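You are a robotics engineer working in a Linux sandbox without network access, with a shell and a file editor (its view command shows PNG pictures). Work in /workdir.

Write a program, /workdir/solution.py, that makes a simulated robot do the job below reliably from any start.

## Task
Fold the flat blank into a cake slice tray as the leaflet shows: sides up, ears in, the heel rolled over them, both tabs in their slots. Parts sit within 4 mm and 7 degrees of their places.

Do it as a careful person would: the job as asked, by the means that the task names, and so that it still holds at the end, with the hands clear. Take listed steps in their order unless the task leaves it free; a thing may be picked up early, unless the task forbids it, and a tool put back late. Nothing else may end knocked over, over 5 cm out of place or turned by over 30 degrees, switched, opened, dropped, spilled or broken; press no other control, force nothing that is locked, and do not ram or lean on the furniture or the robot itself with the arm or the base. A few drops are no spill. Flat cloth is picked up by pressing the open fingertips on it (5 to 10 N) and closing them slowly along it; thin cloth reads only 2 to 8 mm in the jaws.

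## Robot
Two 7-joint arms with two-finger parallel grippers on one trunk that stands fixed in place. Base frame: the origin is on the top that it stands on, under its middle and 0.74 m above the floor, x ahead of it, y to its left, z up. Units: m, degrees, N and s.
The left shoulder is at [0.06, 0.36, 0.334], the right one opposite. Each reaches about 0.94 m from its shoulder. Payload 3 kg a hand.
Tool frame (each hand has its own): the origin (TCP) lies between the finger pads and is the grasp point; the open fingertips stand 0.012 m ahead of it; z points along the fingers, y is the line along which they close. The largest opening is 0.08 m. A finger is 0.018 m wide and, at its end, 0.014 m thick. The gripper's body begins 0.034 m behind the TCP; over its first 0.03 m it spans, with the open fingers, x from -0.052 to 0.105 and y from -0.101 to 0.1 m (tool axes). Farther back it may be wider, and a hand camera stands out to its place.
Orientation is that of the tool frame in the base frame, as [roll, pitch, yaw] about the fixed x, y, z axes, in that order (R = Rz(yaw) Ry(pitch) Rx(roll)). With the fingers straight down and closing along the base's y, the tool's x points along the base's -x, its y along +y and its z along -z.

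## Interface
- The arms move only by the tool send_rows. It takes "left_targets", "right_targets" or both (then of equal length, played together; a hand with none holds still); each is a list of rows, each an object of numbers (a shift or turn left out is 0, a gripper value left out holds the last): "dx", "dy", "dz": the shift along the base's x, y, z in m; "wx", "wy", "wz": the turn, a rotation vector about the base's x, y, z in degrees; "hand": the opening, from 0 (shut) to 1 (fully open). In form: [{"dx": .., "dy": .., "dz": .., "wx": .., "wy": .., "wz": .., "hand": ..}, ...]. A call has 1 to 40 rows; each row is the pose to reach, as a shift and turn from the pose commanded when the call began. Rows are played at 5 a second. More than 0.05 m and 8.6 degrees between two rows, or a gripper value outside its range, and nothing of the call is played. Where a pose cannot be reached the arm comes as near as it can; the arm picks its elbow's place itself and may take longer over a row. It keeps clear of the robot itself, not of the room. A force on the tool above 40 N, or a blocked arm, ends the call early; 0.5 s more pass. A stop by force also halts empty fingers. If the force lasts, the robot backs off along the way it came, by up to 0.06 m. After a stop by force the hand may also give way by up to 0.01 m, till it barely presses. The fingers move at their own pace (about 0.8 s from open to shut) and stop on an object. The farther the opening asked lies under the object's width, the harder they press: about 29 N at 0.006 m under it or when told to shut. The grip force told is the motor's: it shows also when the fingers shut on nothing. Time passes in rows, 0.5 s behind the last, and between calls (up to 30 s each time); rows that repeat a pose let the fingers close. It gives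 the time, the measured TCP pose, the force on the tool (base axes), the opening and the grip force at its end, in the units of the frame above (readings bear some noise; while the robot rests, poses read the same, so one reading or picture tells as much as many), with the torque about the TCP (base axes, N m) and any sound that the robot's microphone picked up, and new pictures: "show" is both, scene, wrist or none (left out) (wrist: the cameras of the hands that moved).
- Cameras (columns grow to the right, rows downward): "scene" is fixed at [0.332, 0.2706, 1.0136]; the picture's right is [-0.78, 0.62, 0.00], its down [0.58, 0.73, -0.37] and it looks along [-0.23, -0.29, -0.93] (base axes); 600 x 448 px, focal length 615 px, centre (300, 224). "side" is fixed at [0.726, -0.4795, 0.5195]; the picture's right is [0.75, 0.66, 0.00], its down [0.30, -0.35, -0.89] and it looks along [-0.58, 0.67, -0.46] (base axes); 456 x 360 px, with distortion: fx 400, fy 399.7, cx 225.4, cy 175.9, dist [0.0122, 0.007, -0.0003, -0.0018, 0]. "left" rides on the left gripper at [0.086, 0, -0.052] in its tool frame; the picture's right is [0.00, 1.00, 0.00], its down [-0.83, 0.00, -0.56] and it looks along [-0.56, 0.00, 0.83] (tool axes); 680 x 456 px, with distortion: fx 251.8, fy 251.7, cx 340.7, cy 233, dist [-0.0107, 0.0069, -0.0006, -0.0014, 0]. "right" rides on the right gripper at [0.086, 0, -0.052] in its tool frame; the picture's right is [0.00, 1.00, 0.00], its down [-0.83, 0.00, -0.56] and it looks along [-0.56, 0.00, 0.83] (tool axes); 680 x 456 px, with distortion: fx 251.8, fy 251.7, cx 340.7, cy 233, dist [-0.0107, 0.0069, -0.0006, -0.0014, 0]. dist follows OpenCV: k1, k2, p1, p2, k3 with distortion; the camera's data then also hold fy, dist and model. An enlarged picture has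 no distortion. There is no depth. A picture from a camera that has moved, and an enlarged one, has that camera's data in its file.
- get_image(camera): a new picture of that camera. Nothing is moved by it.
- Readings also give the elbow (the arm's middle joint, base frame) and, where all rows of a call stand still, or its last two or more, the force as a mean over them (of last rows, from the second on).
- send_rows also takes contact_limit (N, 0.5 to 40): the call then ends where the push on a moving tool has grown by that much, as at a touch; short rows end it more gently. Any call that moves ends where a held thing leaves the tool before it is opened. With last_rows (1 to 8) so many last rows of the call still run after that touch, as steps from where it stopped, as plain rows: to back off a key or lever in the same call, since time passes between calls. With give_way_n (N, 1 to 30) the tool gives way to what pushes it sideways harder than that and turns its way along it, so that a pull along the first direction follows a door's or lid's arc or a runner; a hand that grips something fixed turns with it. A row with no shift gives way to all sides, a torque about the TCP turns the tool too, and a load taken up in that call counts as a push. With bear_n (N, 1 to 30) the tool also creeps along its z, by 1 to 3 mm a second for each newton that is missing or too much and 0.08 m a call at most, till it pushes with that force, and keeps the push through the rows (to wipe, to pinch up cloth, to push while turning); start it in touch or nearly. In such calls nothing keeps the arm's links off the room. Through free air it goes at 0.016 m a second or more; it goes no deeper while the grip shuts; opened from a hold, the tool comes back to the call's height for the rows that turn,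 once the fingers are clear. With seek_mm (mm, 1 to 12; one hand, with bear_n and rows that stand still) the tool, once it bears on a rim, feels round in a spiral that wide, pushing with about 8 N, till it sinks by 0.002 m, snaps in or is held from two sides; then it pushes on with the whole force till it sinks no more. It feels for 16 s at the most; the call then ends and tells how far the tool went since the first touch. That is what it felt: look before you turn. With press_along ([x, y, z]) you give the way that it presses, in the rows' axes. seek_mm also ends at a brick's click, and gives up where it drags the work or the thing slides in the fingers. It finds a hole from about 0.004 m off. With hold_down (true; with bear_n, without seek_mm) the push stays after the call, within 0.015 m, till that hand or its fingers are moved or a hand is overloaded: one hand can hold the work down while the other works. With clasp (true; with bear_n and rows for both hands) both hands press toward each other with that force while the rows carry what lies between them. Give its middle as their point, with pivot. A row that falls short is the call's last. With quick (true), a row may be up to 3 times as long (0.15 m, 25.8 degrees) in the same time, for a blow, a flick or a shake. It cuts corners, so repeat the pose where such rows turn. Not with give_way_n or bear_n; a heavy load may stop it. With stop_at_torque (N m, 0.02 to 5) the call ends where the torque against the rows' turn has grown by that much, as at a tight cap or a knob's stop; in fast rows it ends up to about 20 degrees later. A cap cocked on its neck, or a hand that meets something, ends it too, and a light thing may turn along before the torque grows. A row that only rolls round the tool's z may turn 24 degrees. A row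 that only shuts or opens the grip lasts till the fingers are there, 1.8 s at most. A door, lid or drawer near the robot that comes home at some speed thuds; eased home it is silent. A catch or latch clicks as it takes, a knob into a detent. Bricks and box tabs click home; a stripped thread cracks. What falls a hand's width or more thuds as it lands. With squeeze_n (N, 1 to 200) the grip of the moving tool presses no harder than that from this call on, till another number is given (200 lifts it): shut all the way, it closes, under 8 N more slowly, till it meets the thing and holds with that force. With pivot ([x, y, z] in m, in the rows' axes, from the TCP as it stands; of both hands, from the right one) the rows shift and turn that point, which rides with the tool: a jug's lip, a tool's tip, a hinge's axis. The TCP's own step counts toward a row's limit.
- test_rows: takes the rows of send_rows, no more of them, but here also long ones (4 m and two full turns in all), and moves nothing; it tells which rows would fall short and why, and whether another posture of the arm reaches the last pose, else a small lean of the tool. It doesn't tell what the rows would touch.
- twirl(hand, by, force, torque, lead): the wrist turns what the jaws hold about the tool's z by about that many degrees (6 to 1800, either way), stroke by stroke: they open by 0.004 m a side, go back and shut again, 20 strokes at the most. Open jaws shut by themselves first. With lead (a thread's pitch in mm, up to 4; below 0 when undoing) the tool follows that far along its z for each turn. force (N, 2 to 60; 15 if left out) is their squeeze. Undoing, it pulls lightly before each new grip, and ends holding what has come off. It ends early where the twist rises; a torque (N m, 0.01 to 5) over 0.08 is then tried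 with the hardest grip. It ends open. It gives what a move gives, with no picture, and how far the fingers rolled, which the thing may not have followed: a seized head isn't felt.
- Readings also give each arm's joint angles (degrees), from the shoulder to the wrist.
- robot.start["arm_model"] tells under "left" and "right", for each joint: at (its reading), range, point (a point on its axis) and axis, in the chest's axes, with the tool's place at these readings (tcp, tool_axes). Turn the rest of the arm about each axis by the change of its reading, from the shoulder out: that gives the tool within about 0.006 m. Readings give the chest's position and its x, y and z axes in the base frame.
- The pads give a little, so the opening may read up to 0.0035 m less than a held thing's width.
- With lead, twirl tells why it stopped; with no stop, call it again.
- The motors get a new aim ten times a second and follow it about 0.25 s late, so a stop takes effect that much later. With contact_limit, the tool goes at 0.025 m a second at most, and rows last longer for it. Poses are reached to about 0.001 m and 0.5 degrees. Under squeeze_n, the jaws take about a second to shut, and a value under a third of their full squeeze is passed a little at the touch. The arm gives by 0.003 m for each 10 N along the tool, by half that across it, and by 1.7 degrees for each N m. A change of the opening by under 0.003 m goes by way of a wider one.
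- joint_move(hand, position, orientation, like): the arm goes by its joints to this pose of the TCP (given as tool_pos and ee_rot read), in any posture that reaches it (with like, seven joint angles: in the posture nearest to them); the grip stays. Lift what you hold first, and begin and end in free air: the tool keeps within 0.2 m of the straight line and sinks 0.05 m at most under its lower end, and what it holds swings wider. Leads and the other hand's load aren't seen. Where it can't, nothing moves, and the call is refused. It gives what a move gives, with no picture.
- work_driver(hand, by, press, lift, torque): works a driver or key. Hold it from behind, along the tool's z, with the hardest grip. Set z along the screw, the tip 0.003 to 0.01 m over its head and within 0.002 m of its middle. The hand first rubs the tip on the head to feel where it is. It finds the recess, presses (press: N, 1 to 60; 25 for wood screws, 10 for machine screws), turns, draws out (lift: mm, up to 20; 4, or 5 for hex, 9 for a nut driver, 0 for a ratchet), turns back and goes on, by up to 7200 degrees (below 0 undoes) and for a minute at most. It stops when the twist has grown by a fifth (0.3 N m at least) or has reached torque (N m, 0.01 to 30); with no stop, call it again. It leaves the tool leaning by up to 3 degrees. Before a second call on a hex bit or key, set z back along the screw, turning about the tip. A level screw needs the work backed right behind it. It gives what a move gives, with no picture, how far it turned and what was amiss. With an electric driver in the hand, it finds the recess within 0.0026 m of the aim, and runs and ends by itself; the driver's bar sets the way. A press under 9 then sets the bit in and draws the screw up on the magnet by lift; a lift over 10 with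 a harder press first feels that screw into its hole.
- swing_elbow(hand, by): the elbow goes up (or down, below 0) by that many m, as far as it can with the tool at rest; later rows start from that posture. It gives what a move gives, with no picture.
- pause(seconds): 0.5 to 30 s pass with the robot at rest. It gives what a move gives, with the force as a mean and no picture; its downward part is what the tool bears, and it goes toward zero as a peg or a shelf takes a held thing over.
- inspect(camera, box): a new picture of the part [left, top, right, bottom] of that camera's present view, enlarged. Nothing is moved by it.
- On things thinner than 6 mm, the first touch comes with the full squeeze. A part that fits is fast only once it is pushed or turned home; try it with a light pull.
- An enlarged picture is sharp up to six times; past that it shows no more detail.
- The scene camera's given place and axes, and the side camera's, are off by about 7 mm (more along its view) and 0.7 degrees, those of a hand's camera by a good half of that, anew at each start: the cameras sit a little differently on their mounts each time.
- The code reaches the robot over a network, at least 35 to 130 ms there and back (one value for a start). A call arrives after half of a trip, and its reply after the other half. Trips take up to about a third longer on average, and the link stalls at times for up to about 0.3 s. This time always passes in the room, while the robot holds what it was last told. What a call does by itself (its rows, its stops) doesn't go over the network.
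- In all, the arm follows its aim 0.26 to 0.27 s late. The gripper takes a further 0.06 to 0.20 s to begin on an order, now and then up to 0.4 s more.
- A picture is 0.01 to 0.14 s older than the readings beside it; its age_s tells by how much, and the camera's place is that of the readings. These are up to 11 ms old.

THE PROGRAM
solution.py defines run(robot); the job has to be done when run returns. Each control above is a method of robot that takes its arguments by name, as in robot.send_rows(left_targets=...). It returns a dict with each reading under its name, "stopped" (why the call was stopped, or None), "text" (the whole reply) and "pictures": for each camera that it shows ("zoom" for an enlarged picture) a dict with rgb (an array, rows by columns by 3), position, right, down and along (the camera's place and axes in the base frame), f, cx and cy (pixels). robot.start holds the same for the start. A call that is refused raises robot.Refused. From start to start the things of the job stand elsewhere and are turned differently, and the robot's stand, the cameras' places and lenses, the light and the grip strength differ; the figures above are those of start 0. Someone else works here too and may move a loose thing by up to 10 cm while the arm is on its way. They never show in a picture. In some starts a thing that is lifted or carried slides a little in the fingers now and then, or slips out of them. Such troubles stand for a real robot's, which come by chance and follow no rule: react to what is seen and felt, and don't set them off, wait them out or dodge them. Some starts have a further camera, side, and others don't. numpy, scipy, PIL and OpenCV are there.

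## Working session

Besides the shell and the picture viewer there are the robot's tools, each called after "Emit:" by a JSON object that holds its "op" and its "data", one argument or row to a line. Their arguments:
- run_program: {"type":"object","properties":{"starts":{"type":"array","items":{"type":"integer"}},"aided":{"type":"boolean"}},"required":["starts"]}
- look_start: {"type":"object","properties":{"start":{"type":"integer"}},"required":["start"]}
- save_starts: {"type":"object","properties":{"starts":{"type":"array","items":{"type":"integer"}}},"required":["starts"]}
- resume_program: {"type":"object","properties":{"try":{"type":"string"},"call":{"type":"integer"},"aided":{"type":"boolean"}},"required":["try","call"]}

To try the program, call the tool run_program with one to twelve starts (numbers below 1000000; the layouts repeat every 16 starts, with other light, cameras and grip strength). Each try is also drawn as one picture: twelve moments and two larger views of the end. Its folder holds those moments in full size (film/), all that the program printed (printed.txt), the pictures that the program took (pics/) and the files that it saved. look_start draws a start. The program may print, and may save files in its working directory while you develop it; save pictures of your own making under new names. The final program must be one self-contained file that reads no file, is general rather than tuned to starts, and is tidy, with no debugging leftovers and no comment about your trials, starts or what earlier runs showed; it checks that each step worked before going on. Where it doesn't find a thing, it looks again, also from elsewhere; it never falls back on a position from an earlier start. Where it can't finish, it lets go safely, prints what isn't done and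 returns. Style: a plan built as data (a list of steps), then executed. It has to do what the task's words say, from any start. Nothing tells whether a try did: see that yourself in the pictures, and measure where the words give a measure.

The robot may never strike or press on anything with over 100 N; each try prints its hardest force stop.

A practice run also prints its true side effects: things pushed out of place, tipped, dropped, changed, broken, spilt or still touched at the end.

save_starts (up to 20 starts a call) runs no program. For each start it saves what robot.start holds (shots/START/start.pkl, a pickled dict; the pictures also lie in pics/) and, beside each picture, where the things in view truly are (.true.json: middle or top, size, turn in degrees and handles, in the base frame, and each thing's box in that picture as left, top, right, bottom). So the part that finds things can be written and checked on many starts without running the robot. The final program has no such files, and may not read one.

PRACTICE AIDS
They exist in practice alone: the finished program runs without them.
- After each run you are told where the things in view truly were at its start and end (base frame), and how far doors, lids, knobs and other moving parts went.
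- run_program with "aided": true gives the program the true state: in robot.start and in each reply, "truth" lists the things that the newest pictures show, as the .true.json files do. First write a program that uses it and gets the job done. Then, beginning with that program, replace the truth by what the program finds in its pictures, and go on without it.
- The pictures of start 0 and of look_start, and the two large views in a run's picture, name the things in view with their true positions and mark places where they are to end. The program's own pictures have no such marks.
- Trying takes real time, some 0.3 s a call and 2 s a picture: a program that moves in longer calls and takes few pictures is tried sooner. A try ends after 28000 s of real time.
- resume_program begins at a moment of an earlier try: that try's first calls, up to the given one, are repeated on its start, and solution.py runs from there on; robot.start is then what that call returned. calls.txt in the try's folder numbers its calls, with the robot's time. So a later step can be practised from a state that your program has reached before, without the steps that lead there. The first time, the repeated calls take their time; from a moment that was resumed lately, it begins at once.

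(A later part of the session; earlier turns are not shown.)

```bash
cd /workdir; cat src/h_job.py
```

```text
# ---------------------------------------------------------------- the job

PLACE = [.01, .01, 4]                               # how far the card's place may be off before a look
SIDES, EARS, FLAP_FOLDS = slice(0, 2), slice(2, 4), slice(4, 7)
KNOWN = 1e-3                                        # the doubt of a fold that has not been touched
TABS = 2
SPRUNG = 57                                         # the angle that a creased side springs back to
FLAP_SHAPES = (0, 0, 0), (0, 14, 6), (10, 30, 7), (19, 47, 7), (32, 43, 8), (44, 50, 8), (50, 60, 42), (90, 90, 90)


class Job:
    def __init__(self, robot):
        self.rig = Rig(robot)
        self.room = Room(self.rig.arms)
        self.card = Card([.2, 0, 0])
        self.loose = np.full(7, KNOWN)              # how far each fold may be off before a look
        self.at_work = slice(0, 0), ()              # the folds that are being made, and the angles that they may be left at
        self.gripping = None                        # the hand that pinches the sides at the tip
        self.setup = None

    # ------------------------------------------------------------ moving the arms

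    def postures(self):
        return {hand: self.rig.joints(hand) for hand in HANDS}

    def travel(self, hand, q):
        self.let_go(hand)
        self.rig.travel(self.room, self.card, hand, q)

    def send(self, hand, q):
        """Takes an arm to a posture; the other arm is parked first if there is no way past it."""
        try:
            self.travel(hand, q)
        except NoWay:
            self.travel(OTHER[hand], self.rig.arms[OTHER[hand]].parked)
            self.travel(hand, q)

    def park(self, hand):
        self.send(hand, self.rig.arms[hand].parked)

    def make_room(self, hand, track):
        other = OTHER[hand]
        if apart(self.rig.arms[hand].spheres(track), self.rig.arms[other].spheres(self.rig.joints(other))).min() < .035:
            self.park(other)

    def take_up(self, hand, track):
        """Takes the arm to the first posture of a track; the other arm makes room for the whole track if it has to."""
        self.let_go(hand)
        self.make_room(hand, track)
        self.send(hand, track[0])

    def overlook(self, hand, height, earlier):
        """Takes a hand to where its camera sees the whole card, and notes that pose, which is unlike the earlier ones."""
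        middle, now = moved(self.card.frame, Roads.MIDDLE[None])[0], self.rig.joints(hand)
        ahead, aside, bearing = grid(np.arange(-.03, .19, .035), np.arange(-.16, .17, .04), np.arange(0, 360, 30)).T
        frames = flat(0 * bearing + middle[0], middle[1], bearing) @ flat(ahead, aside, 0)
        owner, track, ease = tracks(self.room, hand, frames, [fingers(0, 0, height, 0)])
        if not len(owner):
            raise Trouble(f'the {hand} hand cannot get over the card')
        on_the_way = self.room.clear(self.rig.arms[hand].spheres(np.linspace(now, track[:, 0], 6)[1:]), hand).min(axis=0)
        value = 2 * ease + np.clip(on_the_way, -.01, .05) - .004 * np.abs(track[:, 0] - now) @ [1, 1, 1, 1, 1, 1, .2]
        value -= (.05 if earlier else .15) * np.hypot(ahead - .03, aside)[owner]
        for T in earlier:
            value += 1.5e-4 * np.minimum(np.abs((bearing[owner] - yaw_of(T) + 180) % 360 - 180), 90)
            value += .12 * np.minimum(np.linalg.norm((frames[owner] - T)[:, :2, 3], axis=1), .16)
        self.take_up(hand, track[value.argmax()])
        earlier.append(self.rig.pose(hand))

    # ------------------------------------------------------------ looking

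    def fixed_views(self):
        return [self.rig.view(camera) for camera in self.rig.mounts if camera not in HANDS]

    def measure(self, views, place=None, widely=False):
        """Fits the card to the views, widely also from other angles of the folds at work, and takes the best that they bear out.

        The first view is that of the hand that works next; the others may shift a little to agree with it.
        """
        best, (which, others) = (0,), self.at_work
        for angles in (None, *others) if widely else (None,):
            card, loose = Card(self.card.state[:3] if place is None else place, self.card.folds), self.loose.copy()
            if angles is not None:
                card.folds[which], loose[which] = angles, 12
            seen = views[:1] + [view.adrift() for view in views[1:]]
            card, doubt, length, patches = fit(seen, card, np.r_[PLACE, loose], [view.mount for view in seen[1:]], (.001, .15))
            astray = stray(seen, card)
            value = patches * (1 - 10 * astray) + 10 * (angles is None)
            if value > best[0] and length > .1 and max(doubt[:3] / [.0015, .0015, .6]) < 1 and astray < .05:
                best = value, card, np.minimum(loose, np.maximum(doubt[3:] * 4, 2))
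        if len(best) > 1:
            self.card, self.loose = best[1:]
        return len(best) > 1

    def seek(self, views):
        place, score = find_card(views, self.card)
        if score > .45:
            self.card.state[:3] = place
        return score > .45

    def sight(self, views, widely):
        """Measures the card where it is believed to be, else nearby, else wherever one of the views shows it."""
        if self.measure(views, widely=widely) or self.measure(views[:1], widely=True):
            return True
        return any(self.measure([view], find_card([view], self.card, nearby)[0], True) for nearby in (True, False) for view in views)

    def look(self, *hands, widely=False):
        if not self.sight([self.rig.view(hand) for hand in hands], widely):
            raise Trouble('the card is not where it was')

    def look_around(self):
        """Finds the card wherever it lies: with the hands where they are, then with the fixed cameras and from elsewhere."""
        views, earlier = [self.rig.view(hand) for hand in HANDS], []
        for eye in HANDS * 2:
            if self.sight(views, True):
                return
            self.park(OTHER[eye])
            self.seek(self.fixed_views())
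            self.overlook(eye, .19, earlier)
            views = [self.rig.view(eye)]
        if not self.sight(views, True):
            raise Trouble('the card is not to be seen')

    def watch_leaflet(self, views, least=0):
        """Notes where the leaflet stands; once that is known, only a clear sight of it counts, nearby but at least so far off."""
        leaflet, score = find_leaflet(views)
        seen = score > .5 if self.room.leaflet is None else score > .75 and least <= distance(leaflet, self.room.leaflet)[0] < .13
        if seen:
            half, depth = Room.LEAFLET[:2]
            self.room.leaflet = leaflet
            self.room.note_on_table(moved(leaflet, np.array([[depth, half, 0], [depth, -half, 0]])))
        return self.room.leaflet is not None

    def scout(self):
        """Looks beside the arms: where the green top lies bare, they may go farther out. True if that gains room."""
        before = list(self.room.sides)
        for i, hand in enumerate(HANDS):
            self.park(hand)
            band = grid(np.arange(.26, .5, .01), np.arange(Room.SIDE, Room.WIDE + .03, .01) * (1, -1)[i], [0])
            if np.mean(self.rig.view(hand).green_at(band) > .8) > .97:
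                self.room.sides[i] = Room.WIDE
        return self.room.sides != before

    def survey(self):
        """Finds the leaflet and the blank, from the fixed cameras and, failing that, from high over the table."""
        rig = self.rig
        for hand in HANDS:
            if rig.pose(hand)[2, 3] > HIGH + .05:
                rig.lift(hand, .32)
        views = self.fixed_views()
        for lookout in [(hand, facing) for facing in (180, 0) for hand in HANDS] + [None]:
            if self.watch_leaflet(views) & self.seek(views) or lookout is None:
                break
            hand, facing = lookout
            self.park(OTHER[hand])
            owner, track, ease = tracks(self.room, hand, flat(*grid([.2, .26], [-.06, 0, .06], [facing]).T), [fingers(0, 0, .31, 0)])
            self.take_up(hand, track[(ease - .002 * np.abs(track[:, 0] - rig.joints(hand)).sum(axis=1)).argmax()])
            views = self.fixed_views() + [rig.view(hand)]
        if not self.seek(views):
            raise Trouble('the blank is not to be seen')
        if self.room.leaflet is None:
            self.room.leaflet = flat(1, 0, 0)

    def calibrate(self):
        """Looks at the flat blank from three sides with each hand, and so finds how all the cameras really sit."""
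        rig, views = self.rig, []
        for hand in HANDS:
            earlier = []
            for height in (.19, .12, .15):
                self.overlook(hand, height, earlier)
                views.append(rig.view(hand))
                if len(views) == 1:
                    self.seek(views)
        self.seek(views)
        fixed = self.fixed_views()
        mounts = list(rig.mounts.values())
        for mount in mounts:
            mount[:] = 0
        self.card = fit(views + fixed, self.card, np.r_[PLACE, self.loose], mounts, (.004, .4), (20, 12, 7, 3, 2, 2))[0]
        if max(stray([view], self.card) for view in views) > .03:
            self.survey()
            raise Trouble('the blank did not lie still')
        self.watch_leaflet(views + fixed)
        self.room.note_on_table(moved(self.card.frame, self.card.dots()[:, :3]))

    # ------------------------------------------------------------ moving the card

    def pinch(self, hand):
        self.rig.jaws(hand, 0, squeeze_n=11)
        self.expect(SIDES, 90, 3)
        if not .009 < self.rig.gap(hand) < .026:
            raise Trouble(f'the sides are not between the fingers (gap {self.rig.gap(hand):.3f} m)')

    def grip(self, hand):
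        """Pinches the sides upright at the tip, from the hover over the entry, or anew if the card has slid in the fingers."""
        rig = self.rig
        off = np.linalg.inv(self.card.frame @ TIP_GRIP) @ rig.pose(hand)
        if self.gripping == hand and np.any(np.abs([*off[:2, 3], yaw_of(off)]) > [.0045, .006, 5]):
            self.let_go(hand)
            self.look(hand, OTHER[hand])
        if self.gripping != hand:
            rig.go(hand, *self.card.frame @ TIP_WAY.poses[:2], gap=OPEN)
            self.gripping = hand
            rig.go(hand, self.card.frame @ TIP_GRIP, step=.008)
            self.pinch(hand)

    def pin(self, force):
        """Lays the tip hand on the top edges of the sides and presses; what it bears by friction alone would fade."""
        for _ in range(8):
            self.rig.press(self.gripping, force)
            if self.rig.pose(self.gripping)[2, 3] < RESTING + TIP:
                return
            self.rig.call('pause', seconds=1.5)
        raise Trouble('the tip hand does not come to rest on the sides')

    def let_go(self, hand):
        """Takes a hand off the card. The sides spring out against the open fingers, so these back off the tip first."""
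        rig = self.rig
        if self.setup and hand == self.setup.heel and self.setup.ways is HEEL_WAYS:
            rig.lift(hand, HIGH)
        if self.gripping == hand:
            rig.unload(hand)
            rig.jaws(hand, OPEN, squeeze_n=200)
            if rig.clicks < TABS:
                self.expect(SIDES, SPRUNG, 15)
                if self.card.folds[EARS].min() > 95:
                    self.expect(EARS, 88, 10)
            rig.lift(hand, .0195)
            rig.toward(hand, rig.pose(hand) @ np.linalg.inv(TIP_GRIP) @ TIP_ENTRY)
            self.gripping = None
        rig.lift(hand)

    def reach(self, hand, q, way, frames, approach):
        """How far along the frames the arm can take the card from each posture q, and leave it: track, frames passed, ease."""
        poses, n = np.array([*approach, *frames @ way.poses[-1]]), len(approach)
        tracks, eases = follow(self.room, hand, q, np.broadcast_to(poses, (len(q), *poses.shape)))
        for track, ease in zip(tracks, eases):
            passed = np.flatnonzero(ease[n:] > 0)
            leaving = frames[passed, None] @ np.array(dense(way.poses, .02)[-2::-1])
            passed = passed[follow(self.room, hand, track[n + passed], leaving)[1][:, -1] > 0]
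            if passed.any():
                yield track[:n + passed[-1] + 1], frames[:passed[-1] + 1], ease[n + passed[-1]]

    def leg(self, frames, ways):
        """The hand and the handle that best take the card on along the frames: hand, way, track and the frames passed, or None."""
        best = None
        for hand, way in itertools.product(HANDS, ways):
            arm, now, approach = self.rig.arms[hand], self.rig.joints(hand), frames[0] @ np.array(dense(way.poses, .04)[:-1])
            q = np.r_[arm.postures(approach[:1])[1], arm.solve(now[None], approach[0], 12)[0]]
            within = np.cumprod([distance(T, frames[0])[1] < way.swing for T in frames]).sum()
            for track, passed, ease in self.reach(hand, q, way, frames[:within], approach):
                value = (1 - way.flaw) * len(passed) / len(frames) + 15 * ease - .02 * np.abs(track[0] - now).sum()
                if not best or value > best[0]:
                    best = value, hand, way, track, passed
        return best and best[1:]

    def slide(self, hand, frames, **options):
        """Moves the hand that has hold of the card, so that the card goes through the frames."""
        grasp = np.linalg.inv(self.card.frame) @ self.rig.pose(hand)
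        try:
            self.rig.go(hand, *frames[1:] @ grasp, **options)
        finally:
            self.card.put(self.rig.pose(hand) @ np.linalg.inv(grasp))

    def drag(self, hand, way, frames):
        """Presses the open fingers on the flap and slides the card through the frames."""
        rig = self.rig
        rig.go(hand, *(self.card.frame @ shifted(way.poses[-1], z * Z) for z in (.03, .002)), gap=OPEN)
        rig.press(hand, 9)
        with suppress(Stopped):
            self.slide(hand, frames, step=.004, turn=2)
        rig.lift(hand)
        self.look(hand)

    def carry(self, hand, frames):
        """Slides the tray through the frames by its tip; if it slides in the fingers, they let go and look."""
        self.rig.unload(hand)
        gap = self.rig.gap(hand)
        self.slide(hand, frames, step=.012, turn=3, carrying=True)
        if abs(self.rig.gap(hand) - gap) > .002:
            self.let_go(hand)
            self.look(hand)

    def move_on(self, routes, handles):
        """Takes the card some way along the first route that it can go, by the hand that holds it or else by the best handle."""
        rig = self.rig
        for frames in routes:
            hand = self.gripping
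            for track, passed, _ in self.reach(hand, rig.joints(hand)[None], TIP_WAY, frames, []) if hand else ():
                self.make_room(hand, track)
                if self.gripping:
                    self.carry(hand, passed)
                return
            leg = self.leg(frames, handles)
            if leg:
                break
        else:
            raise Trouble('no hand can move the card from where it lies')
        hand, way, track, frames = leg
        self.let_go(OTHER[hand])
        self.make_room(hand, track)
        if self.gripping or np.abs(track[0] - rig.joints(hand)).max() > .3:
            self.take_up(hand, track)
            self.look(hand)
        if distance(self.card.frame, frames[0])[0] > .01:
            return
        if way is TIP_WAY:
            self.grip(hand)
            self.carry(hand, frames)
        else:
            self.drag(hand, way, frames)

    def handles(self):
        """The ways in which a hand can take hold of the card, folded as it is."""
        (left, right), flap = self.card.folds[SIDES], self.card.folds[FLAP_FOLDS].sum()
        usable = [([TIP_WAY], min(left, right) > 45), (ON_FLAP, flap < 13), (ON_CREASE, max(left, right) < 10),
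                  (ON_SIDE[1], left < 10), (ON_SIDE[-1], right < 10)]
        return [way for ways, there in usable if there for way in ways]

    def best_place(self, ways, following, roads):
        """The best setup that the card can be brought to; where that is cramped, the hands look for more room first."""
        frames, costs = np.r_[self.card.frame[None], roads.frames], np.r_[0, .003 + .012 * roads.costs(self.card.frame)[0]]
        goal = best_setup(self.room, self.card, ways, following, frames, costs, self.postures())
        if (not goal or goal.ease < .006) and self.scout():
            goal = best_setup(self.room, self.card, ways, following, frames, costs, self.postures())
        return goal

    def bring(self, ways, following):
        """Moves the card to a place where both hands can work along these ways, and gives the setup there."""
        def here():
            return best_setup(self.room, self.card, ways, following, self.card.frame[None], np.zeros(1), self.postures(), self.gripping)

        setup, handles = here(), self.handles()
        if setup and setup.merit >= (.012 if following else .007):
            return setup
        roads = Roads(self.room, self.card, [way.poses[-1] for way in handles])
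        goal = self.best_place(ways, following, roads)
        setup = here()
        for near in np.linspace(.002, .018, 40) if goal else ():
            if setup and (setup.merit > goal.merit - .003 or roads.way_length(self.card.frame, goal.frame) < near):
                break
            self.move_on(roads.routes(self.card.frame, goal.frame), handles)
            setup = here()
        if not setup:
            raise Trouble('the card does not get to a place where both hands can work')
        return setup

    def arrange(self, ways, following):
        """Has the card and both arms ready for these ways; a tip hand that is already in its place keeps its grip."""
        self.watch_leaflet(self.fixed_views(), .02)
        setup = self.bring(ways, following)
        keeps = np.array_equal(setup.postures[setup.tip], self.rig.joints(setup.tip))
        self.let_go(setup.heel)
        if keeps:
            self.travel(setup.heel, setup.postures[setup.heel])
        else:
            self.take_up(setup.tip, setup.postures[setup.tip][None])
            self.send(setup.heel, setup.postures[setup.heel])
            self.travel(setup.tip, setup.postures[setup.tip])
        self.look(setup.heel, setup.tip)
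        if max(np.divide(distance(self.card.frame, setup.frame), [.012, 6])) > 1:
            raise Trouble('the card is not where the hands expect it')
        self.setup = setup

    # ------------------------------------------------------------ folding

    def expect(self, which, angles, loose):
        self.card.folds[which], self.loose[which] = angles, loose

    def take_stations(self, ways, following=None):
        """Has both hands ready for these ways, the heel hand hovering, and the card freshly measured."""
        if not self.setup or self.setup.ways is not ways:
            self.arrange(ways, following)
        return self.setup.tip, self.setup.heel, self.setup.facing

    def hover(self):
        """Takes the heel hand up and back to where its way begins, and measures the card."""
        setup, start = self.setup, self.card.frame @ self.setup.way.poses[0]
        self.rig.lift(setup.heel, start[2, 3] - TIP)
        self.rig.go(setup.heel, start)
        self.look(setup.heel, setup.tip, widely=True)

    def pick_up_edge(self, hand, crease, facing, width, radius):
        """Lifts a flat panel by the friction of a finger's back on its edge, far enough to stay up a little."""
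        rig, inward = self.rig, crease[:3, 0]
        start = crease @ knuckle(facing, -width - .005, .075)
        rig.go(hand, start, gap=0)
        rig.skim(hand, start)
        rig.touch(hand, inward, 4.5, .012)
        for first, last, lean in ((0, 26, 0), (26, 54, 33)):
            t, here = np.radians(np.linspace(first, last, 23)), rig.pose(hand)
            arc = radius * (np.outer(np.cos(t[0]) - np.cos(t), inward) + np.outer(np.sin(t) - np.sin(t[0]), Z))
            way = inward * np.cos(np.radians(lean)) - Z * np.sin(np.radians(lean))
            rig.play(hand, [shifted(here, d) for d in arc[1:]], bear_n=4.5, press_along=way.tolist())
        rig.nudge(hand, -inward * .012 + Z * .004, step=.004)
        rig.go(hand, crease @ knuckle(facing, -width - .008, .05), step=.008)

    def fold_side(self, k):
        """Creases a side past upright, so that it stays up."""
        rig, i = self.rig, (1 - k) // 2
        tip, heel, _ = self.take_stations(SIDE_WAYS[k], SIDE_WAYS[-1] if k == 1 else None)
        self.at_work = i, (0, 20, 40, SPRUNG)
        over, hold = self.card.frame @ self.setup.way.poses
        rig.go(heel, over, shifted(hold, .002 * Z), gap=OPEN)
        rig.press(heel, 24)
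        rig.go(tip, self.card.frame @ side_crease(k) @ knuckle(90 * k, -WALL - .005, HOVER), gap=0)
        self.look(tip, heel)
        for _ in range(3):
            if distance(self.card.frame @ self.setup.way.poses[-1], hold)[0] > .008:
                raise Trouble('the blank has moved')
            if self.card.folds[i] < 14:
                self.expect(i, 18, 15)
                self.pick_up_edge(tip, self.card.frame @ side_crease(k), 90 * k, WALL, WALL)
                self.look(tip, heel, widely=True)
        if self.card.folds[i] < 14:
            raise Trouble('the side did not come up')
        crease, t = self.card.frame @ side_crease(k), np.radians(np.linspace(self.card.folds[i], 70, 8))
        edge = WALL * np.c_[-np.cos(t), np.sin(t)]
        way = np.r_[edge - np.c_[np.full(8, .001), np.linspace(min(.013, edge[0, 1] - .003), .008, 8)], [[0, .047], [.012, .045], [.02, .042]]]
        rig.go(tip, crease @ knuckle(90 * k, way[0, 0] - .005, way[0, 1]), step=.01)
        self.expect(i, 40, 25)
        rig.go(tip, *(crease @ knuckle(90 * k, u, z) for u, z in way), step=.003)
        rig.go(tip, *(crease @ knuckle(90 * k, u, z) for u, z in ((0, .047), (-.045, .05), (-.05, HOVER))), step=.01)
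        self.expect(i, SPRUNG, 15)
        self.hover()
        if self.card.folds[i] < 45:
            raise Trouble('the side does not stay up')

    def fold_ear(self, k):
        """With the sides held upright, turns an ear in till it nearly lies on its side, so that it stays across the heel."""
        rig, i = self.rig, 2 + (1 - k) // 2
        tip, heel, facing = self.take_stations(EARS_WAYS, HEEL_WAYS)
        self.at_work = i, (0, 30, 60, 90)
        self.grip(tip)
        self.pin(20)
        self.look(heel, tip)
        sweep = [self.card.frame @ T for T in ear_sweep(k, facing, np.arange(-15, 172, 6))]
        rig.go(heel, raised(sweep[0], .08), sweep[0], gap=OPEN)
        self.expect(i, 50, 40)
        rig.go(heel, *sweep[1:], *sweep[-3:14:-2])
        self.expect(i, 90, 10)
        self.hover()
        if self.card.folds[i] < 80:
            raise Trouble('the ear does not stay in')

    def raise_heel(self):
        """Swings the flap up over the ears; the sides lean out meanwhile, or the ears would bar the heel wall."""
        rig = self.rig
        tip, heel, facing = self.take_stations(HEEL_WAYS)
        self.at_work = FLAP_FOLDS, FLAP_SHAPES
        self.grip(tip)
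        rig.unload(tip)
        rig.jaws(tip, .044)
        rig.nudge(tip, .003 * Z)                    # the least friction on their top edges would keep the sides upright
        self.expect(SIDES, 68, 10)
        rig.press(tip, 15)
        self.look(heel, tip, widely=self.card.folds[FLAP_FOLDS].sum() > 13)
        for _ in range(3):
            if self.card.folds[FLAP_FOLDS].sum() < 13:
                self.expect(FLAP_FOLDS, (0, 12, 6), (2, 10, 4))
                self.pick_up_edge(heel, self.card.frame @ pose(TAB * Y), facing, FLAP, .065)
                self.look(heel, tip, widely=True)
        if self.card.folds[FLAP_FOLDS].sum() < 13:
            raise Trouble('the flap did not come up')
        if self.card.folds[SIDES].max() > 80:
            raise Trouble('the sides do not lean out')
        rig.go(heel, *(self.card.frame @ knuckle(facing, -.13, z, v=TAB) for z in (.05, .007)), gap=0, step=.015)
        self.expect(FLAP_FOLDS, (25, 35, 8), (25, 20, 8))
        rig.trace(heel, self.card.frame, facing, RAISE_HEEL)
        self.expect(FLAP_FOLDS, (65, 76, 19), (8, 8, 5))
        rig.nudge(tip, .013 * Z)
        self.pinch(tip)
        rig.jaws(tip, rig.gap(tip) + .0033)         # sides that lean in at all would bar the inner wall
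        self.pin(18)
        self.expect(slice(0, 4), (88, 88, 106, 106), 3)
        self.look(heel, tip, widely=True)
        if self.card.folds[4] < 50:
            raise Trouble('the heel wall has not come up')

    def roll_heel(self):
        """Folds the inner wall down over the ears, and ends with the fingers astride the heel."""
        rig, heel, facing = self.rig, self.setup.heel, self.setup.facing
        rig.go(heel, self.card.frame @ knuckle(facing, *ROLL_HEEL[0]), step=.003)
        rig.trace(heel, self.card.frame, facing, ROLL_HEEL)
        self.expect(FLAP_FOLDS, (90, 104, 57), (2, 5, 8))

    def close_heel(self):
        """Pinches the inner wall flat. Its tabs ride on the floor, so it has to rise a little: the hand rocks it up."""
        rig, heel = self.rig, self.setup.heel
        rocking = [self.card.frame @ heel_pinch(self.setup.facing, lean) for lean in (-3, -3, -3, -1.5, 0, 1.5, 3, 4, 2, 0, -1.5, -3)]
        rig.go(heel, self.card.frame @ heel_pinch(self.setup.facing, -3, .004), step=.01)
        for squeeze in (16, 16, 16, 22, 30):
            rig.play(heel, rocking, 0, jolts=1, squeeze_n=squeeze)
            if rig.gap(heel) < .0075:
                break
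        if not .003 < rig.gap(heel) < .009:
            raise Trouble(f'the inner wall does not lie against the heel wall (gap {rig.gap(heel):.4f} m)')
        rig.jaws(heel, .03, squeeze_n=200)
        self.expect(FLAP_FOLDS, 90, 4)

    def set_tabs(self):
        """Brings the tabs over their slots and presses on the top of the heel till both have clicked home."""
        rig, heel = self.rig, self.setup.heel
        top = self.card.frame @ fingers(.0025, 0, WALL + .004, self.setup.facing)
        for _ in range(3):
            self.close_heel()
            rig.lift(heel, .075)
            rig.go(heel, shifted(top, .008 * Z), gap=0)
            rig.go(heel, top)
            for force in (9, 16):
                rig.press(heel, force, .008)
                if rig.clicks >= TABS:
                    return self.expect(slice(0, 7), FOLDED, 4)
            rig.lift(heel, .075)
            rig.jaws(heel, .04)
        raise Trouble('the tabs do not click')

    def release(self):
        for hand in sorted(HANDS, key=lambda hand: hand == self.gripping):
            self.let_go(hand)
        for hand in HANDS:
            self.rig.lift(hand, HIGH)
        self.look_around()

    def verify(self):
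        if np.max(FOLDED - self.card.folds) > 12:
            raise Trouble('the tray springs open')

    def retire(self):
        for hand in HANDS:
            self.park(hand)

    def recover(self, trouble):
        """After trouble: both hands off the card, and the card measured anew."""
        if isinstance(trouble, Trouble) and trouble.balked:
            arm = self.rig.arms[trouble.balked[0]]
            arm.balked = np.vstack([arm.balked, trouble.balked[1]])
        self.withdraw()
        self.setup = None
        if self.room.leaflet is not None:
            self.look_around()

    def withdraw(self):
        for hand in sorted(HANDS, key=lambda hand: hand == self.gripping):
            try:
                self.let_go(hand)
            except Trouble as trouble:
                print('letting go:', trouble)


# What is done, by which method with which arguments, and how many steps to go back after trouble.
PLAN = [('find the blank and the leaflet', Job.survey, (), 0),
        ('measure the blank and the cameras', Job.calibrate, (), 0),
        ('fold the left side up', Job.fold_side, (1,), 0),
        ('fold the right side up', Job.fold_side, (-1,), 0),
        ('turn the left ear in', Job.fold_ear, (1,), 0),
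        ('turn the right ear in', Job.fold_ear, (-1,), 0),
        ('raise the heel wall', Job.raise_heel, (), 0),
        ('roll the heel over the ears', Job.roll_heel, (), 1),
        ('press the tabs into their slots', Job.set_tabs, (), 2),
        ('take the hands off', Job.release, (), 0),
        ('see that the tray holds', Job.verify, (), 4),
        ('put the arms away', Job.retire, (), 0)]
ATTEMPTS = 5


def run(robot, job=None, at=0):
    job, troubles, last = job or Job(robot), [0] * len(PLAN), None
    while at < len(PLAN):
        name, step, arguments, back = PLAN[at]
        try:
            if last:
                job.recover(last)
            step(job, *arguments)
            at, last = at + 1, None
        except Exception as trouble:
            print(f'{name}: {trouble}')
            troubles[at] += 1
            if troubles[at] == ATTEMPTS:
                break
            at, last = at - back, trouble
    else:
        print('the tray is folded')
        return
    job.withdraw()
    print('not done:', '; '.join(entry[0] for entry in PLAN[at:]))
```

```bash
cd /workdir; cat src/a_geometry.py src/b_arm.py src/c_card.py
```

```text
"""Folds the flat blank into a cake slice tray.

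One hand holds the card down while the other lifts and creases each side. Then the tip hand pinches both
sides upright, and the heel hand turns the ears in, rolls the heel over them and presses the tabs home.
The blank's frame: origin in the middle of the heel crease, u toward the tip, v to the left, z up.
"""
import copy
import itertools
import re
from contextlib import suppress

import cv2
import numpy as np
from scipy.sparse import coo_matrix
from scipy.sparse.csgraph import dijkstra
from scipy.spatial.transform import Rotation

HANDS = ('left', 'right')
OTHER = {'left': 'right', 'right': 'left'}
X, Y, Z = np.eye(3)


class Trouble(Exception):
    """A step did not come out as it should; balked is the hand and the posture, if the robot would not go there."""

    def __init__(self, text, balked=None):
        super().__init__(text)
        self.balked = balked


class Stopped(Trouble):
    """A move was stopped on its way."""


class NoWay(Trouble):
    """A move could not be begun."""


# ---------------------------------------------------------------- poses

def unit(v):
    return np.asarray(v, float) / np.linalg.norm(v)


def rot(axis, degrees):
    return Rotation.from_rotvec(unit(axis) * np.radians(degrees)).as_matrix()


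def pose(p, R=np.eye(3)):
    T = np.eye(4)
    T[:3, :3], T[:3, 3] = R, p
    return T


def flat(x, y, yaw):
    """One pose on the table, or many."""
    T = np.zeros(np.shape(x) + (4, 4)) + np.eye(4)
    c, s = np.cos(np.radians(yaw)), np.sin(np.radians(yaw))
    T[..., 0, 0], T[..., 0, 1], T[..., 1, 0], T[..., 1, 1], T[..., 0, 3], T[..., 1, 3] = c, -s, s, c, x, y
    return T


def grid(*ranges):
    return np.stack(np.meshgrid(*ranges, indexing='ij'), axis=-1).reshape(-1, len(ranges))


def yaw_of(T):
    return np.degrees(np.arctan2(T[..., 1, 0], T[..., 0, 0]))


def about(point, axis, degrees):
    R = rot(axis, degrees)
    return pose(point - R @ point, R)


def shifted(T, d):
    return pose(d) @ T


def moved(T, points):
    """Points (n, 3) carried by one pose or by each of many."""
    return points @ np.swapaxes(T[..., :3, :3], -1, -2) + T[..., None, :3, 3]


def turn_between(A, B):
    return Rotation.from_matrix(B[:3, :3] @ A[:3, :3].T).as_rotvec()


def distance(A, B):
    return np.linalg.norm(A[:3, 3] - B[:3, 3]), np.degrees(np.linalg.norm(turn_between(A, B)))


def dense(poses, step=.03, turn=8):
    """The straight way through the poses, in steps of at most that length and turn."""
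    way = [poses[0]]
    for A, B in zip(poses, poses[1:]):
        d, a = distance(A, B)
        n = max(1, int(np.ceil(max(d / step, a / turn) - 1e-9)))
        way += [pose(A[:3, 3] + (B - A)[:3, 3] * i / n, Rotation.from_rotvec(turn_between(A, B) * i / n).as_matrix() @ A[:3, :3])
                for i in range(1, n + 1)]
    return way


# ---------------------------------------------------------------- the arms and the room

def chain(*capsules):
    """Spheres (x, y, z, r) along capsules (one end, other end, r)."""
    spheres = []
    for a, b, r in capsules:
        n = int(np.ceil(np.linalg.norm(np.subtract(b, a)) / r)) + 1
        spheres += [[*p, r] for p in np.linspace(a, b, n)]
    return np.array(spheres)


def placed(T, spheres):
    P = moved(T, spheres[:, :3])
    return np.concatenate([P, np.broadcast_to(spheres[:, 3:], P.shape[:-1] + (1,))], axis=-1)


def apart(A, B):
    """Least distance between two sets of spheres, for each leading index."""
    a, b = A[..., :3], B[..., :3]
    square = (a * a).sum(-1)[..., :, None] + (b * b).sum(-1)[..., None, :] - 2 * a @ np.swapaxes(b, -1, -2)
    return (np.sqrt(np.maximum(square, 0)) - A[..., :, None, 3] - B[..., None, :, 3]).min(axis=(-1, -2))


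def off_capsules(spheres, capsules):
    least = np.inf
    for a, b, r in capsules:
        d, e = spheres[..., :3] - a, np.subtract(b, a)
        d = d - np.clip(d @ e / (e @ e), 0, 1)[..., None] * e
        least = np.minimum(least, (np.sqrt((d * d).sum(-1)) - spheres[..., 3]).min(-1) - r)
    return least


HAND = chain(((0, 0, -.15), (0, 0, -.135), .045), ((0, -.07, -.128), (0, .07, -.128), .025),
             ((0, -.082, -.056), (0, .082, -.056), .023), ((0, -.08, -.09), (0, .08, -.09), .025),
             ((-.036, 0, -.06), (-.036, 0, -.072), .02), ((.045, 0, -.088), (.06, 0, -.082), .015),
             ((.089, 0, -.069), (.089, 0, -.069), .02), ((0, -.045, -.005), (0, .045, -.005), .016))
POLE = (((0, 0, .01), (0, 0, .04), .05), ((-.07, 0, .1), (.05, 0, .1), .03), ((-.08, 0, .09), (-.08, 0, .1), .036),
        ((0, 0, .1), (-.18, 0, .85), .022), ((-.12, 0, .88), (-.08, 0, .88), .06))


class Arm:
    """Kinematics and outline of one arm; q is an array (..., 7) of joint angles in radians."""

    def __init__(self, model, chest, hand):
        self.at = np.radians(model['at'])
        self.lo, self.hi = np.radians(np.array(model['range']).T)
        self.points = np.array(model['point']) + chest
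        self.axes = np.array([unit(a) for a in model['axis']])
        self.skew = np.cross(np.eye(3), self.axes[:, None])
        self.tool = pose(np.array(model['tcp']) + chest, Rotation.from_matrix(np.array(model['tool_axes']).T).as_matrix())
        s, (x, y, _) = -1 if hand == 'left' else 1, self.points[0]
        upright = {1: chain(((0, -.078, 0), (0, .078, 0), .06), ((0, 0, .06), (0, 0, .22), .06)),
                   2: chain(((.04, .015 * s, .27), (.0825, .03 * s, .316), .06)),
                   3: chain(((.0825, -.06, .316), (.0825, .06, .316), .055), ((.055, -.02 * s, .35), (0, 0, .42), .056)),
                   4: chain(((0, .01 * s, .48), (0, .01 * s, .48), .056), ((0, .04 * s, .52), (0, .08 * s, .59), .038),
                            ((0, .085 * s, .62), (0, .08 * s, .7), .046)),
                   5: chain(((0, .04 * s, .7), (0, 0, .7), .05), ((-.044, 0, .7), (-.044, 0, .7), .048),
                            ((-.088, 0, .675), (-.088, 0, .76), .046))}
        zero = self.links(np.zeros(7))
        self.parts = {k: placed(np.linalg.inv(zero[k]) @ pose(self.points[0]), S) for k, S in upright.items()}
        self.parts[6] = placed(self.tool, HAND)
        self.upper, self.wrist = (sum(len(self.parts[k]) for k in range(1, last)) for last in (3, 5))
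        self.stand = (((x - .08, y, -.04), (x - .02, y, -.04), .094), ((x - .04, y, .06), (x, y, .06), .1),
                      ((x, y, .08), (x, y, .3), .068))
        self.foot = (((x, y, 0), (x, y, .12), .111), ((x - .1, y, .06), (x, y, .06), .11))     # no hand is let in here
        self.shoulder = (((x, y - .08, .334), (x, y + .08, .334), .074),)
        self.balked = np.zeros((0, 7))              # postures that the robot would not take or go on from
        self.inward = unit([.5, s, 0])
        self.library = self.gather()
        self.parked = self.solve(np.radians([[0, -30, 0, 130, 0, 70, 0]]), pose([.4, y, .47], rot(Y, 180)), 30)[0][0]

    def links(self, q):
        d = (q - self.at)[..., None, None]
        R = np.eye(3) + np.sin(d) * self.skew + (1 - np.cos(d)) * (self.skew @ self.skew)
        E = np.zeros(q.shape + (4, 4))
        E[..., :3, :3], E[..., 3, 3] = R, 1
        E[..., :3, 3] = self.points - (R @ self.points[..., None])[..., 0]
        for i in range(1, 7):
            E[..., i, :, :] = E[..., i - 1, :, :] @ E[..., i, :, :]
        return E

    def place(self, q):
        return self.links(q)[..., 6, :, :] @ self.tool

    def spheres(self, q):
        E = self.links(q)
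        return np.concatenate([placed(E[..., k, :, :], S) for k, S in self.parts.items()], axis=-2)

    def margin(self, q):
        return np.degrees(np.minimum(q - self.lo, self.hi - q).min(axis=-1))

    def solve(self, q, T, rounds=6):
        """The least joint motion from each q (n, 7) to its pose T, as the rows move the arm, and whether it gets there."""
        q, T = q.copy(), np.broadcast_to(T, (len(q), 4, 4))
        busy = np.arange(len(q))
        for i in range(rounds + 1):
            if not len(busy):
                break
            E = self.links(q[busy])
            C = E[:, 6] @ self.tool
            turn = Rotation.from_matrix(T[busy, :3, :3] @ C[:, :3, :3].transpose(0, 2, 1)).as_rotvec()
            e = np.c_[T[busy, :3, 3] - C[:, :3, 3], turn]
            off = np.linalg.norm(e, axis=1) > 5e-4
            busy, E, C, e = busy[off], E[off], C[off], e[off]
            if i < rounds:
                a = (E[..., :3, :3] @ self.axes[..., None])[..., 0]
                p = (E[..., :3, :3] @ self.points[..., None])[..., 0] + E[..., :3, 3]
                J = np.concatenate([np.cross(a, C[:, None, :3, 3] - p), a], axis=2)
                d = (J @ np.linalg.solve(J.transpose(0, 2, 1) @ J + 1e-5 * np.eye(6), e[..., None]))[..., 0]
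                d *= np.minimum(1, .4 / (np.abs(d).max(axis=1, keepdims=True) + 1e-9))
                q[busy] = np.clip(q[busy] + d, self.lo, self.hi)
        return q, ~np.isin(np.arange(len(q)), busy)

    def gather(self):
        """Clearly different postures with the fingers down near the table, for each distance from the shoulder."""
        library, random = {}, np.random.default_rng(0)
        for d in (.17, .2, .23, .26, .29, .33, .4, .48, .58):
            T = pose(self.points[0] * [1, 1, 0] + self.inward * d + .03 * Z, rot(X, 180))
            seeds = self.lo + (self.hi - self.lo) * random.uniform(.05, .95, (700, 7))
            q, there = self.solve(np.r_[seeds, seeds], np.repeat([T, T @ flat(0, 0, 180)], len(seeds), axis=0), 30)
            q, found = q[there & (q[:, 1] > 0)], []
            ease = np.minimum(q - self.lo, self.hi - q)[:, 1:6].min(axis=1)
            for p in q[np.argsort(-ease)][:np.sum(ease > .05)]:
                if all(np.abs(p - other)[1:6].max() > .3 for other in found):
                    found.append(p)
            library[d] = np.array(found).reshape(-1, 7)
        return library

    def postures(self, T):
        """Postures that reach the poses T (n, 4, 4): for each the index of its pose, and the postures."""
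        def bearing(T):
            d = T[..., :3, 3] - self.points[0]
            return np.arctan2(d[..., 1], d[..., 0])

        radii = np.array(list(self.library))
        nearest = np.abs(np.linalg.norm((T[:, :3, 3] - self.points[0])[:, :2], axis=1)[:, None] - radii).argmin(axis=1)
        owner = np.concatenate([[i] * len(self.library[radii[k]]) for i, k in enumerate(nearest)]).astype(int)
        q = np.vstack([self.library[radii[k]] for k in nearest])
        q[:, 0] += (bearing(T[owner]) - bearing(self.place(q))) * self.axes[0, 2]
        q[:, 6] -= np.radians(yaw_of(T[owner]) - yaw_of(self.place(q))) * np.sign(self.axes[6] @ self.tool[:3, 2])
        q[:, [0, 6]] = (q[:, [0, 6]] + np.pi) % (2 * np.pi) - np.pi
        within = self.margin(q) > -5
        q, there = self.solve(q[within], T[owner[within]])
        return owner[within][there], q[there]


class Room:
    """What the arms and the card have to keep clear of."""

    LEAFLET = (.21, .193, .265, np.radians(30))     # half width, depth, height, lean
    SIDE, REAR, FRONT = .5, -.2, .52                # walls may stand this near
    WIDE = .6                                       # no arm goes farther to the side

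    def __init__(self, arms):
        self.arms = arms
        self.leaflet = None                         # the middle of its front edge, x pointing behind it
        self.sides = [self.SIDE] * 2                # there is room at least this far to the left and to the right
        self.table = [-.04, .12]                    # the table reaches at least from and to these x

    def note_on_table(self, P):
        self.table = [min(self.table[0], P[:, 0].min()), max(self.table[1], P[:, 0].max())]

    def on_table(self, P):
        return np.minimum(P[..., 0] - self.table[0], self.table[1] - P[..., 0]).min(-1)

    def off_leaflet(self, S):
        half, depth, height, lean = self.LEAFLET
        if self.leaflet is None:
            return (S[..., 2] - S[..., 3]).min(-1) - height
        P = (S[..., :3] - self.leaflet[:3, 3]) @ self.leaflet[:3, :3]
        face = np.maximum(P @ [-np.cos(lean), 0, np.sin(lean)], np.maximum(P[..., 2] - height, P[..., 0] - depth))
        side = np.abs(P[..., 1]) - half
        return (np.where((face > 0) & (side > 0), np.hypot(face, side), np.maximum(face, side)) - S[..., 3]).min(-1) - .003

    def gaps(self, S, hand=None):
        """Distances from the spheres of that whole arm, of either hand (True) or of the card to the leaflet, each wall and the robot."""
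        x, y, _, r = np.moveaxis(S[..., 4 * (hand in HANDS):, :], -1, 0)
        walls = [(gap - r).min(-1) for gap in (x - self.REAR, max(self.FRONT, self.table[1]) - x, self.sides[0] - y, self.sides[1] + y)]
        robot = off_capsules(S, POLE)
        for name, arm in self.arms.items():
            if name == hand:
                robot = np.min([robot, off_capsules(S[..., arm.upper:, :], arm.stand + arm.foot),
                                apart(S[..., :arm.upper, :], S[..., arm.wrist:, :]) - .045], axis=0)
            else:
                robot = np.minimum(robot, off_capsules(S, arm.stand + (arm.foot + arm.shoulder if hand else ())))
        return [self.off_leaflet(S), *walls, robot]

    def clear(self, S, hand=None):
        return np.min(self.gaps(S, hand), axis=0)

# ---------------------------------------------------------------- the card

LENGTH, HALF, WALL, THICK = .175, .056, .06, .002
SLANT = np.degrees(np.arctan2(HALF, LENGTH))
FLAP = .124                                         # from the heel crease to the ends of the tabs
FOLDS = ('left side', 'right side', 'left ear', 'right ear', 'heel wall', 'wall top', 'inner wall')
FOLDED = np.array([90, 90, 90 + SLANT, 90 + SLANT, 90, 90, 90])


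def side_frame(k):
    """At the heel's left (k = 1) or right corner: x along the side's crease to the tip, k times y outward."""
    return flat(0, k * HALF, -k * SLANT)


def cut_panels():
    """The panels of the flat blank: outline, the panel it hangs on, and its crease (a point, an axis)."""
    def outline(points, T=np.eye(4), k=1):
        return moved(T, np.c_[points, np.full(len(points), THICK / 2)] * [1, k, 1])

    def mirrored(*points):
        return outline(list(points) + [(u, -v) for u, v in points[::-1]])

    side = [(.002, 0), (.1837, 0), (.1835, .062), (.002, .0612)]
    ear = [(.002, .0032), (.002, .0597), (-.0274, .0577), (-.0452, .0477), (-.0452, .0032)]
    corner = {k: moved(side_frame(k), np.array([[.002, k * .0012, 0]]))[0, :2] for k in (1, -1)}
    panels = [(outline([(0, HALF), (LENGTH, 0), (0, -HALF)]), None, None, None)]
    panels += [(outline(side, side_frame(k), k), 0, corner[k], k * side_frame(k)[:3, 0]) for k in (1, -1)]
    panels += [(outline(ear, side_frame(k), k), i, corner[k], side_frame(k)[:3, 1]) for i, k in ((1, 1), (2, -1))]
    panels += [(mirrored((0, .0572), (-.0605, .0572)), 0, [0, 0], Y),
               (mirrored((-.0605, .053), (-.065, .053)), 5, [-WALL, 0], Y),
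               (mirrored((-.065, .0527), (-FLAP, .0342)), 6, [-.065, 0], Y)]
    return panels


def rim(outline, spacing):
    """Points round a flat convex outline, and at each the direction that points out of it."""
    points, outward = [], []
    for a, b in zip(outline, np.roll(outline, -1, axis=0)):
        n = int(np.linalg.norm(b - a) / spacing)
        out = unit(np.cross(b - a, np.cross(b - a, outline.mean(axis=0) - a)))
        points += [a + (b - a) * (i + .5) / n for i in range(n)]
        outward += [out] * n
    return np.reshape(points, (-1, 3)), np.reshape(outward, (-1, 3))


PANELS = cut_panels()
FACES = np.outer([.5, -.5], THICK * Z)


class Card:
    """The card's place (x, y, yaw) and the angles of its folds."""

    def __init__(self, place, folds=(0,) * 7):
        self.state = np.r_[place, folds].astype(float)

    @property
    def frame(self):
        return flat(*self.state[:3])

    @property
    def folds(self):
        return self.state[3:]

    def put(self, T):
        self.state[:3] = T[0, 3], T[1, 3], yaw_of(T)

    def panels(self, T=None):
        """The pose of each panel."""
        poses = [self.frame if T is None else T]
        for (_, parent, point, axis), angle in zip(PANELS[1:], self.folds):
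            poses.append(poses[parent] @ about(np.r_[point, THICK / 2], axis, angle))
        return np.array(poses)

    def rims(self, spacing):
        """Points round the panels, but not on flat creases, and their outward directions, in the blank's frame."""
        parts = [(T, *rim(panel[0], spacing)) for T, panel in zip(self.panels(np.eye(4)), PANELS)]
        P, out = np.vstack([moved(T, P) for T, P, _ in parts]), np.vstack([N @ T[:3, :3].T for T, _, N in parts])
        between = P[None] - P[:, None]
        facing = (out @ out.T < -.9) & (np.abs((between * out[:, None]).sum(-1)) < .012)
        free = ~(facing & (np.linalg.norm(between, axis=-1) < spacing)).any(axis=1)
        return P[free], out[free]

    def dots(self):
        """The card's rims and corners as small spheres, in the blank's frame; what stands up is given more room."""
        P = np.vstack([self.rims(.03)[0]] + [moved(T, panel[0]) for T, panel in zip(self.panels(np.eye(4))[1:], PANELS[1:])])
        return np.c_[P, np.minimum(P[:, 2], .04) / 5]
```

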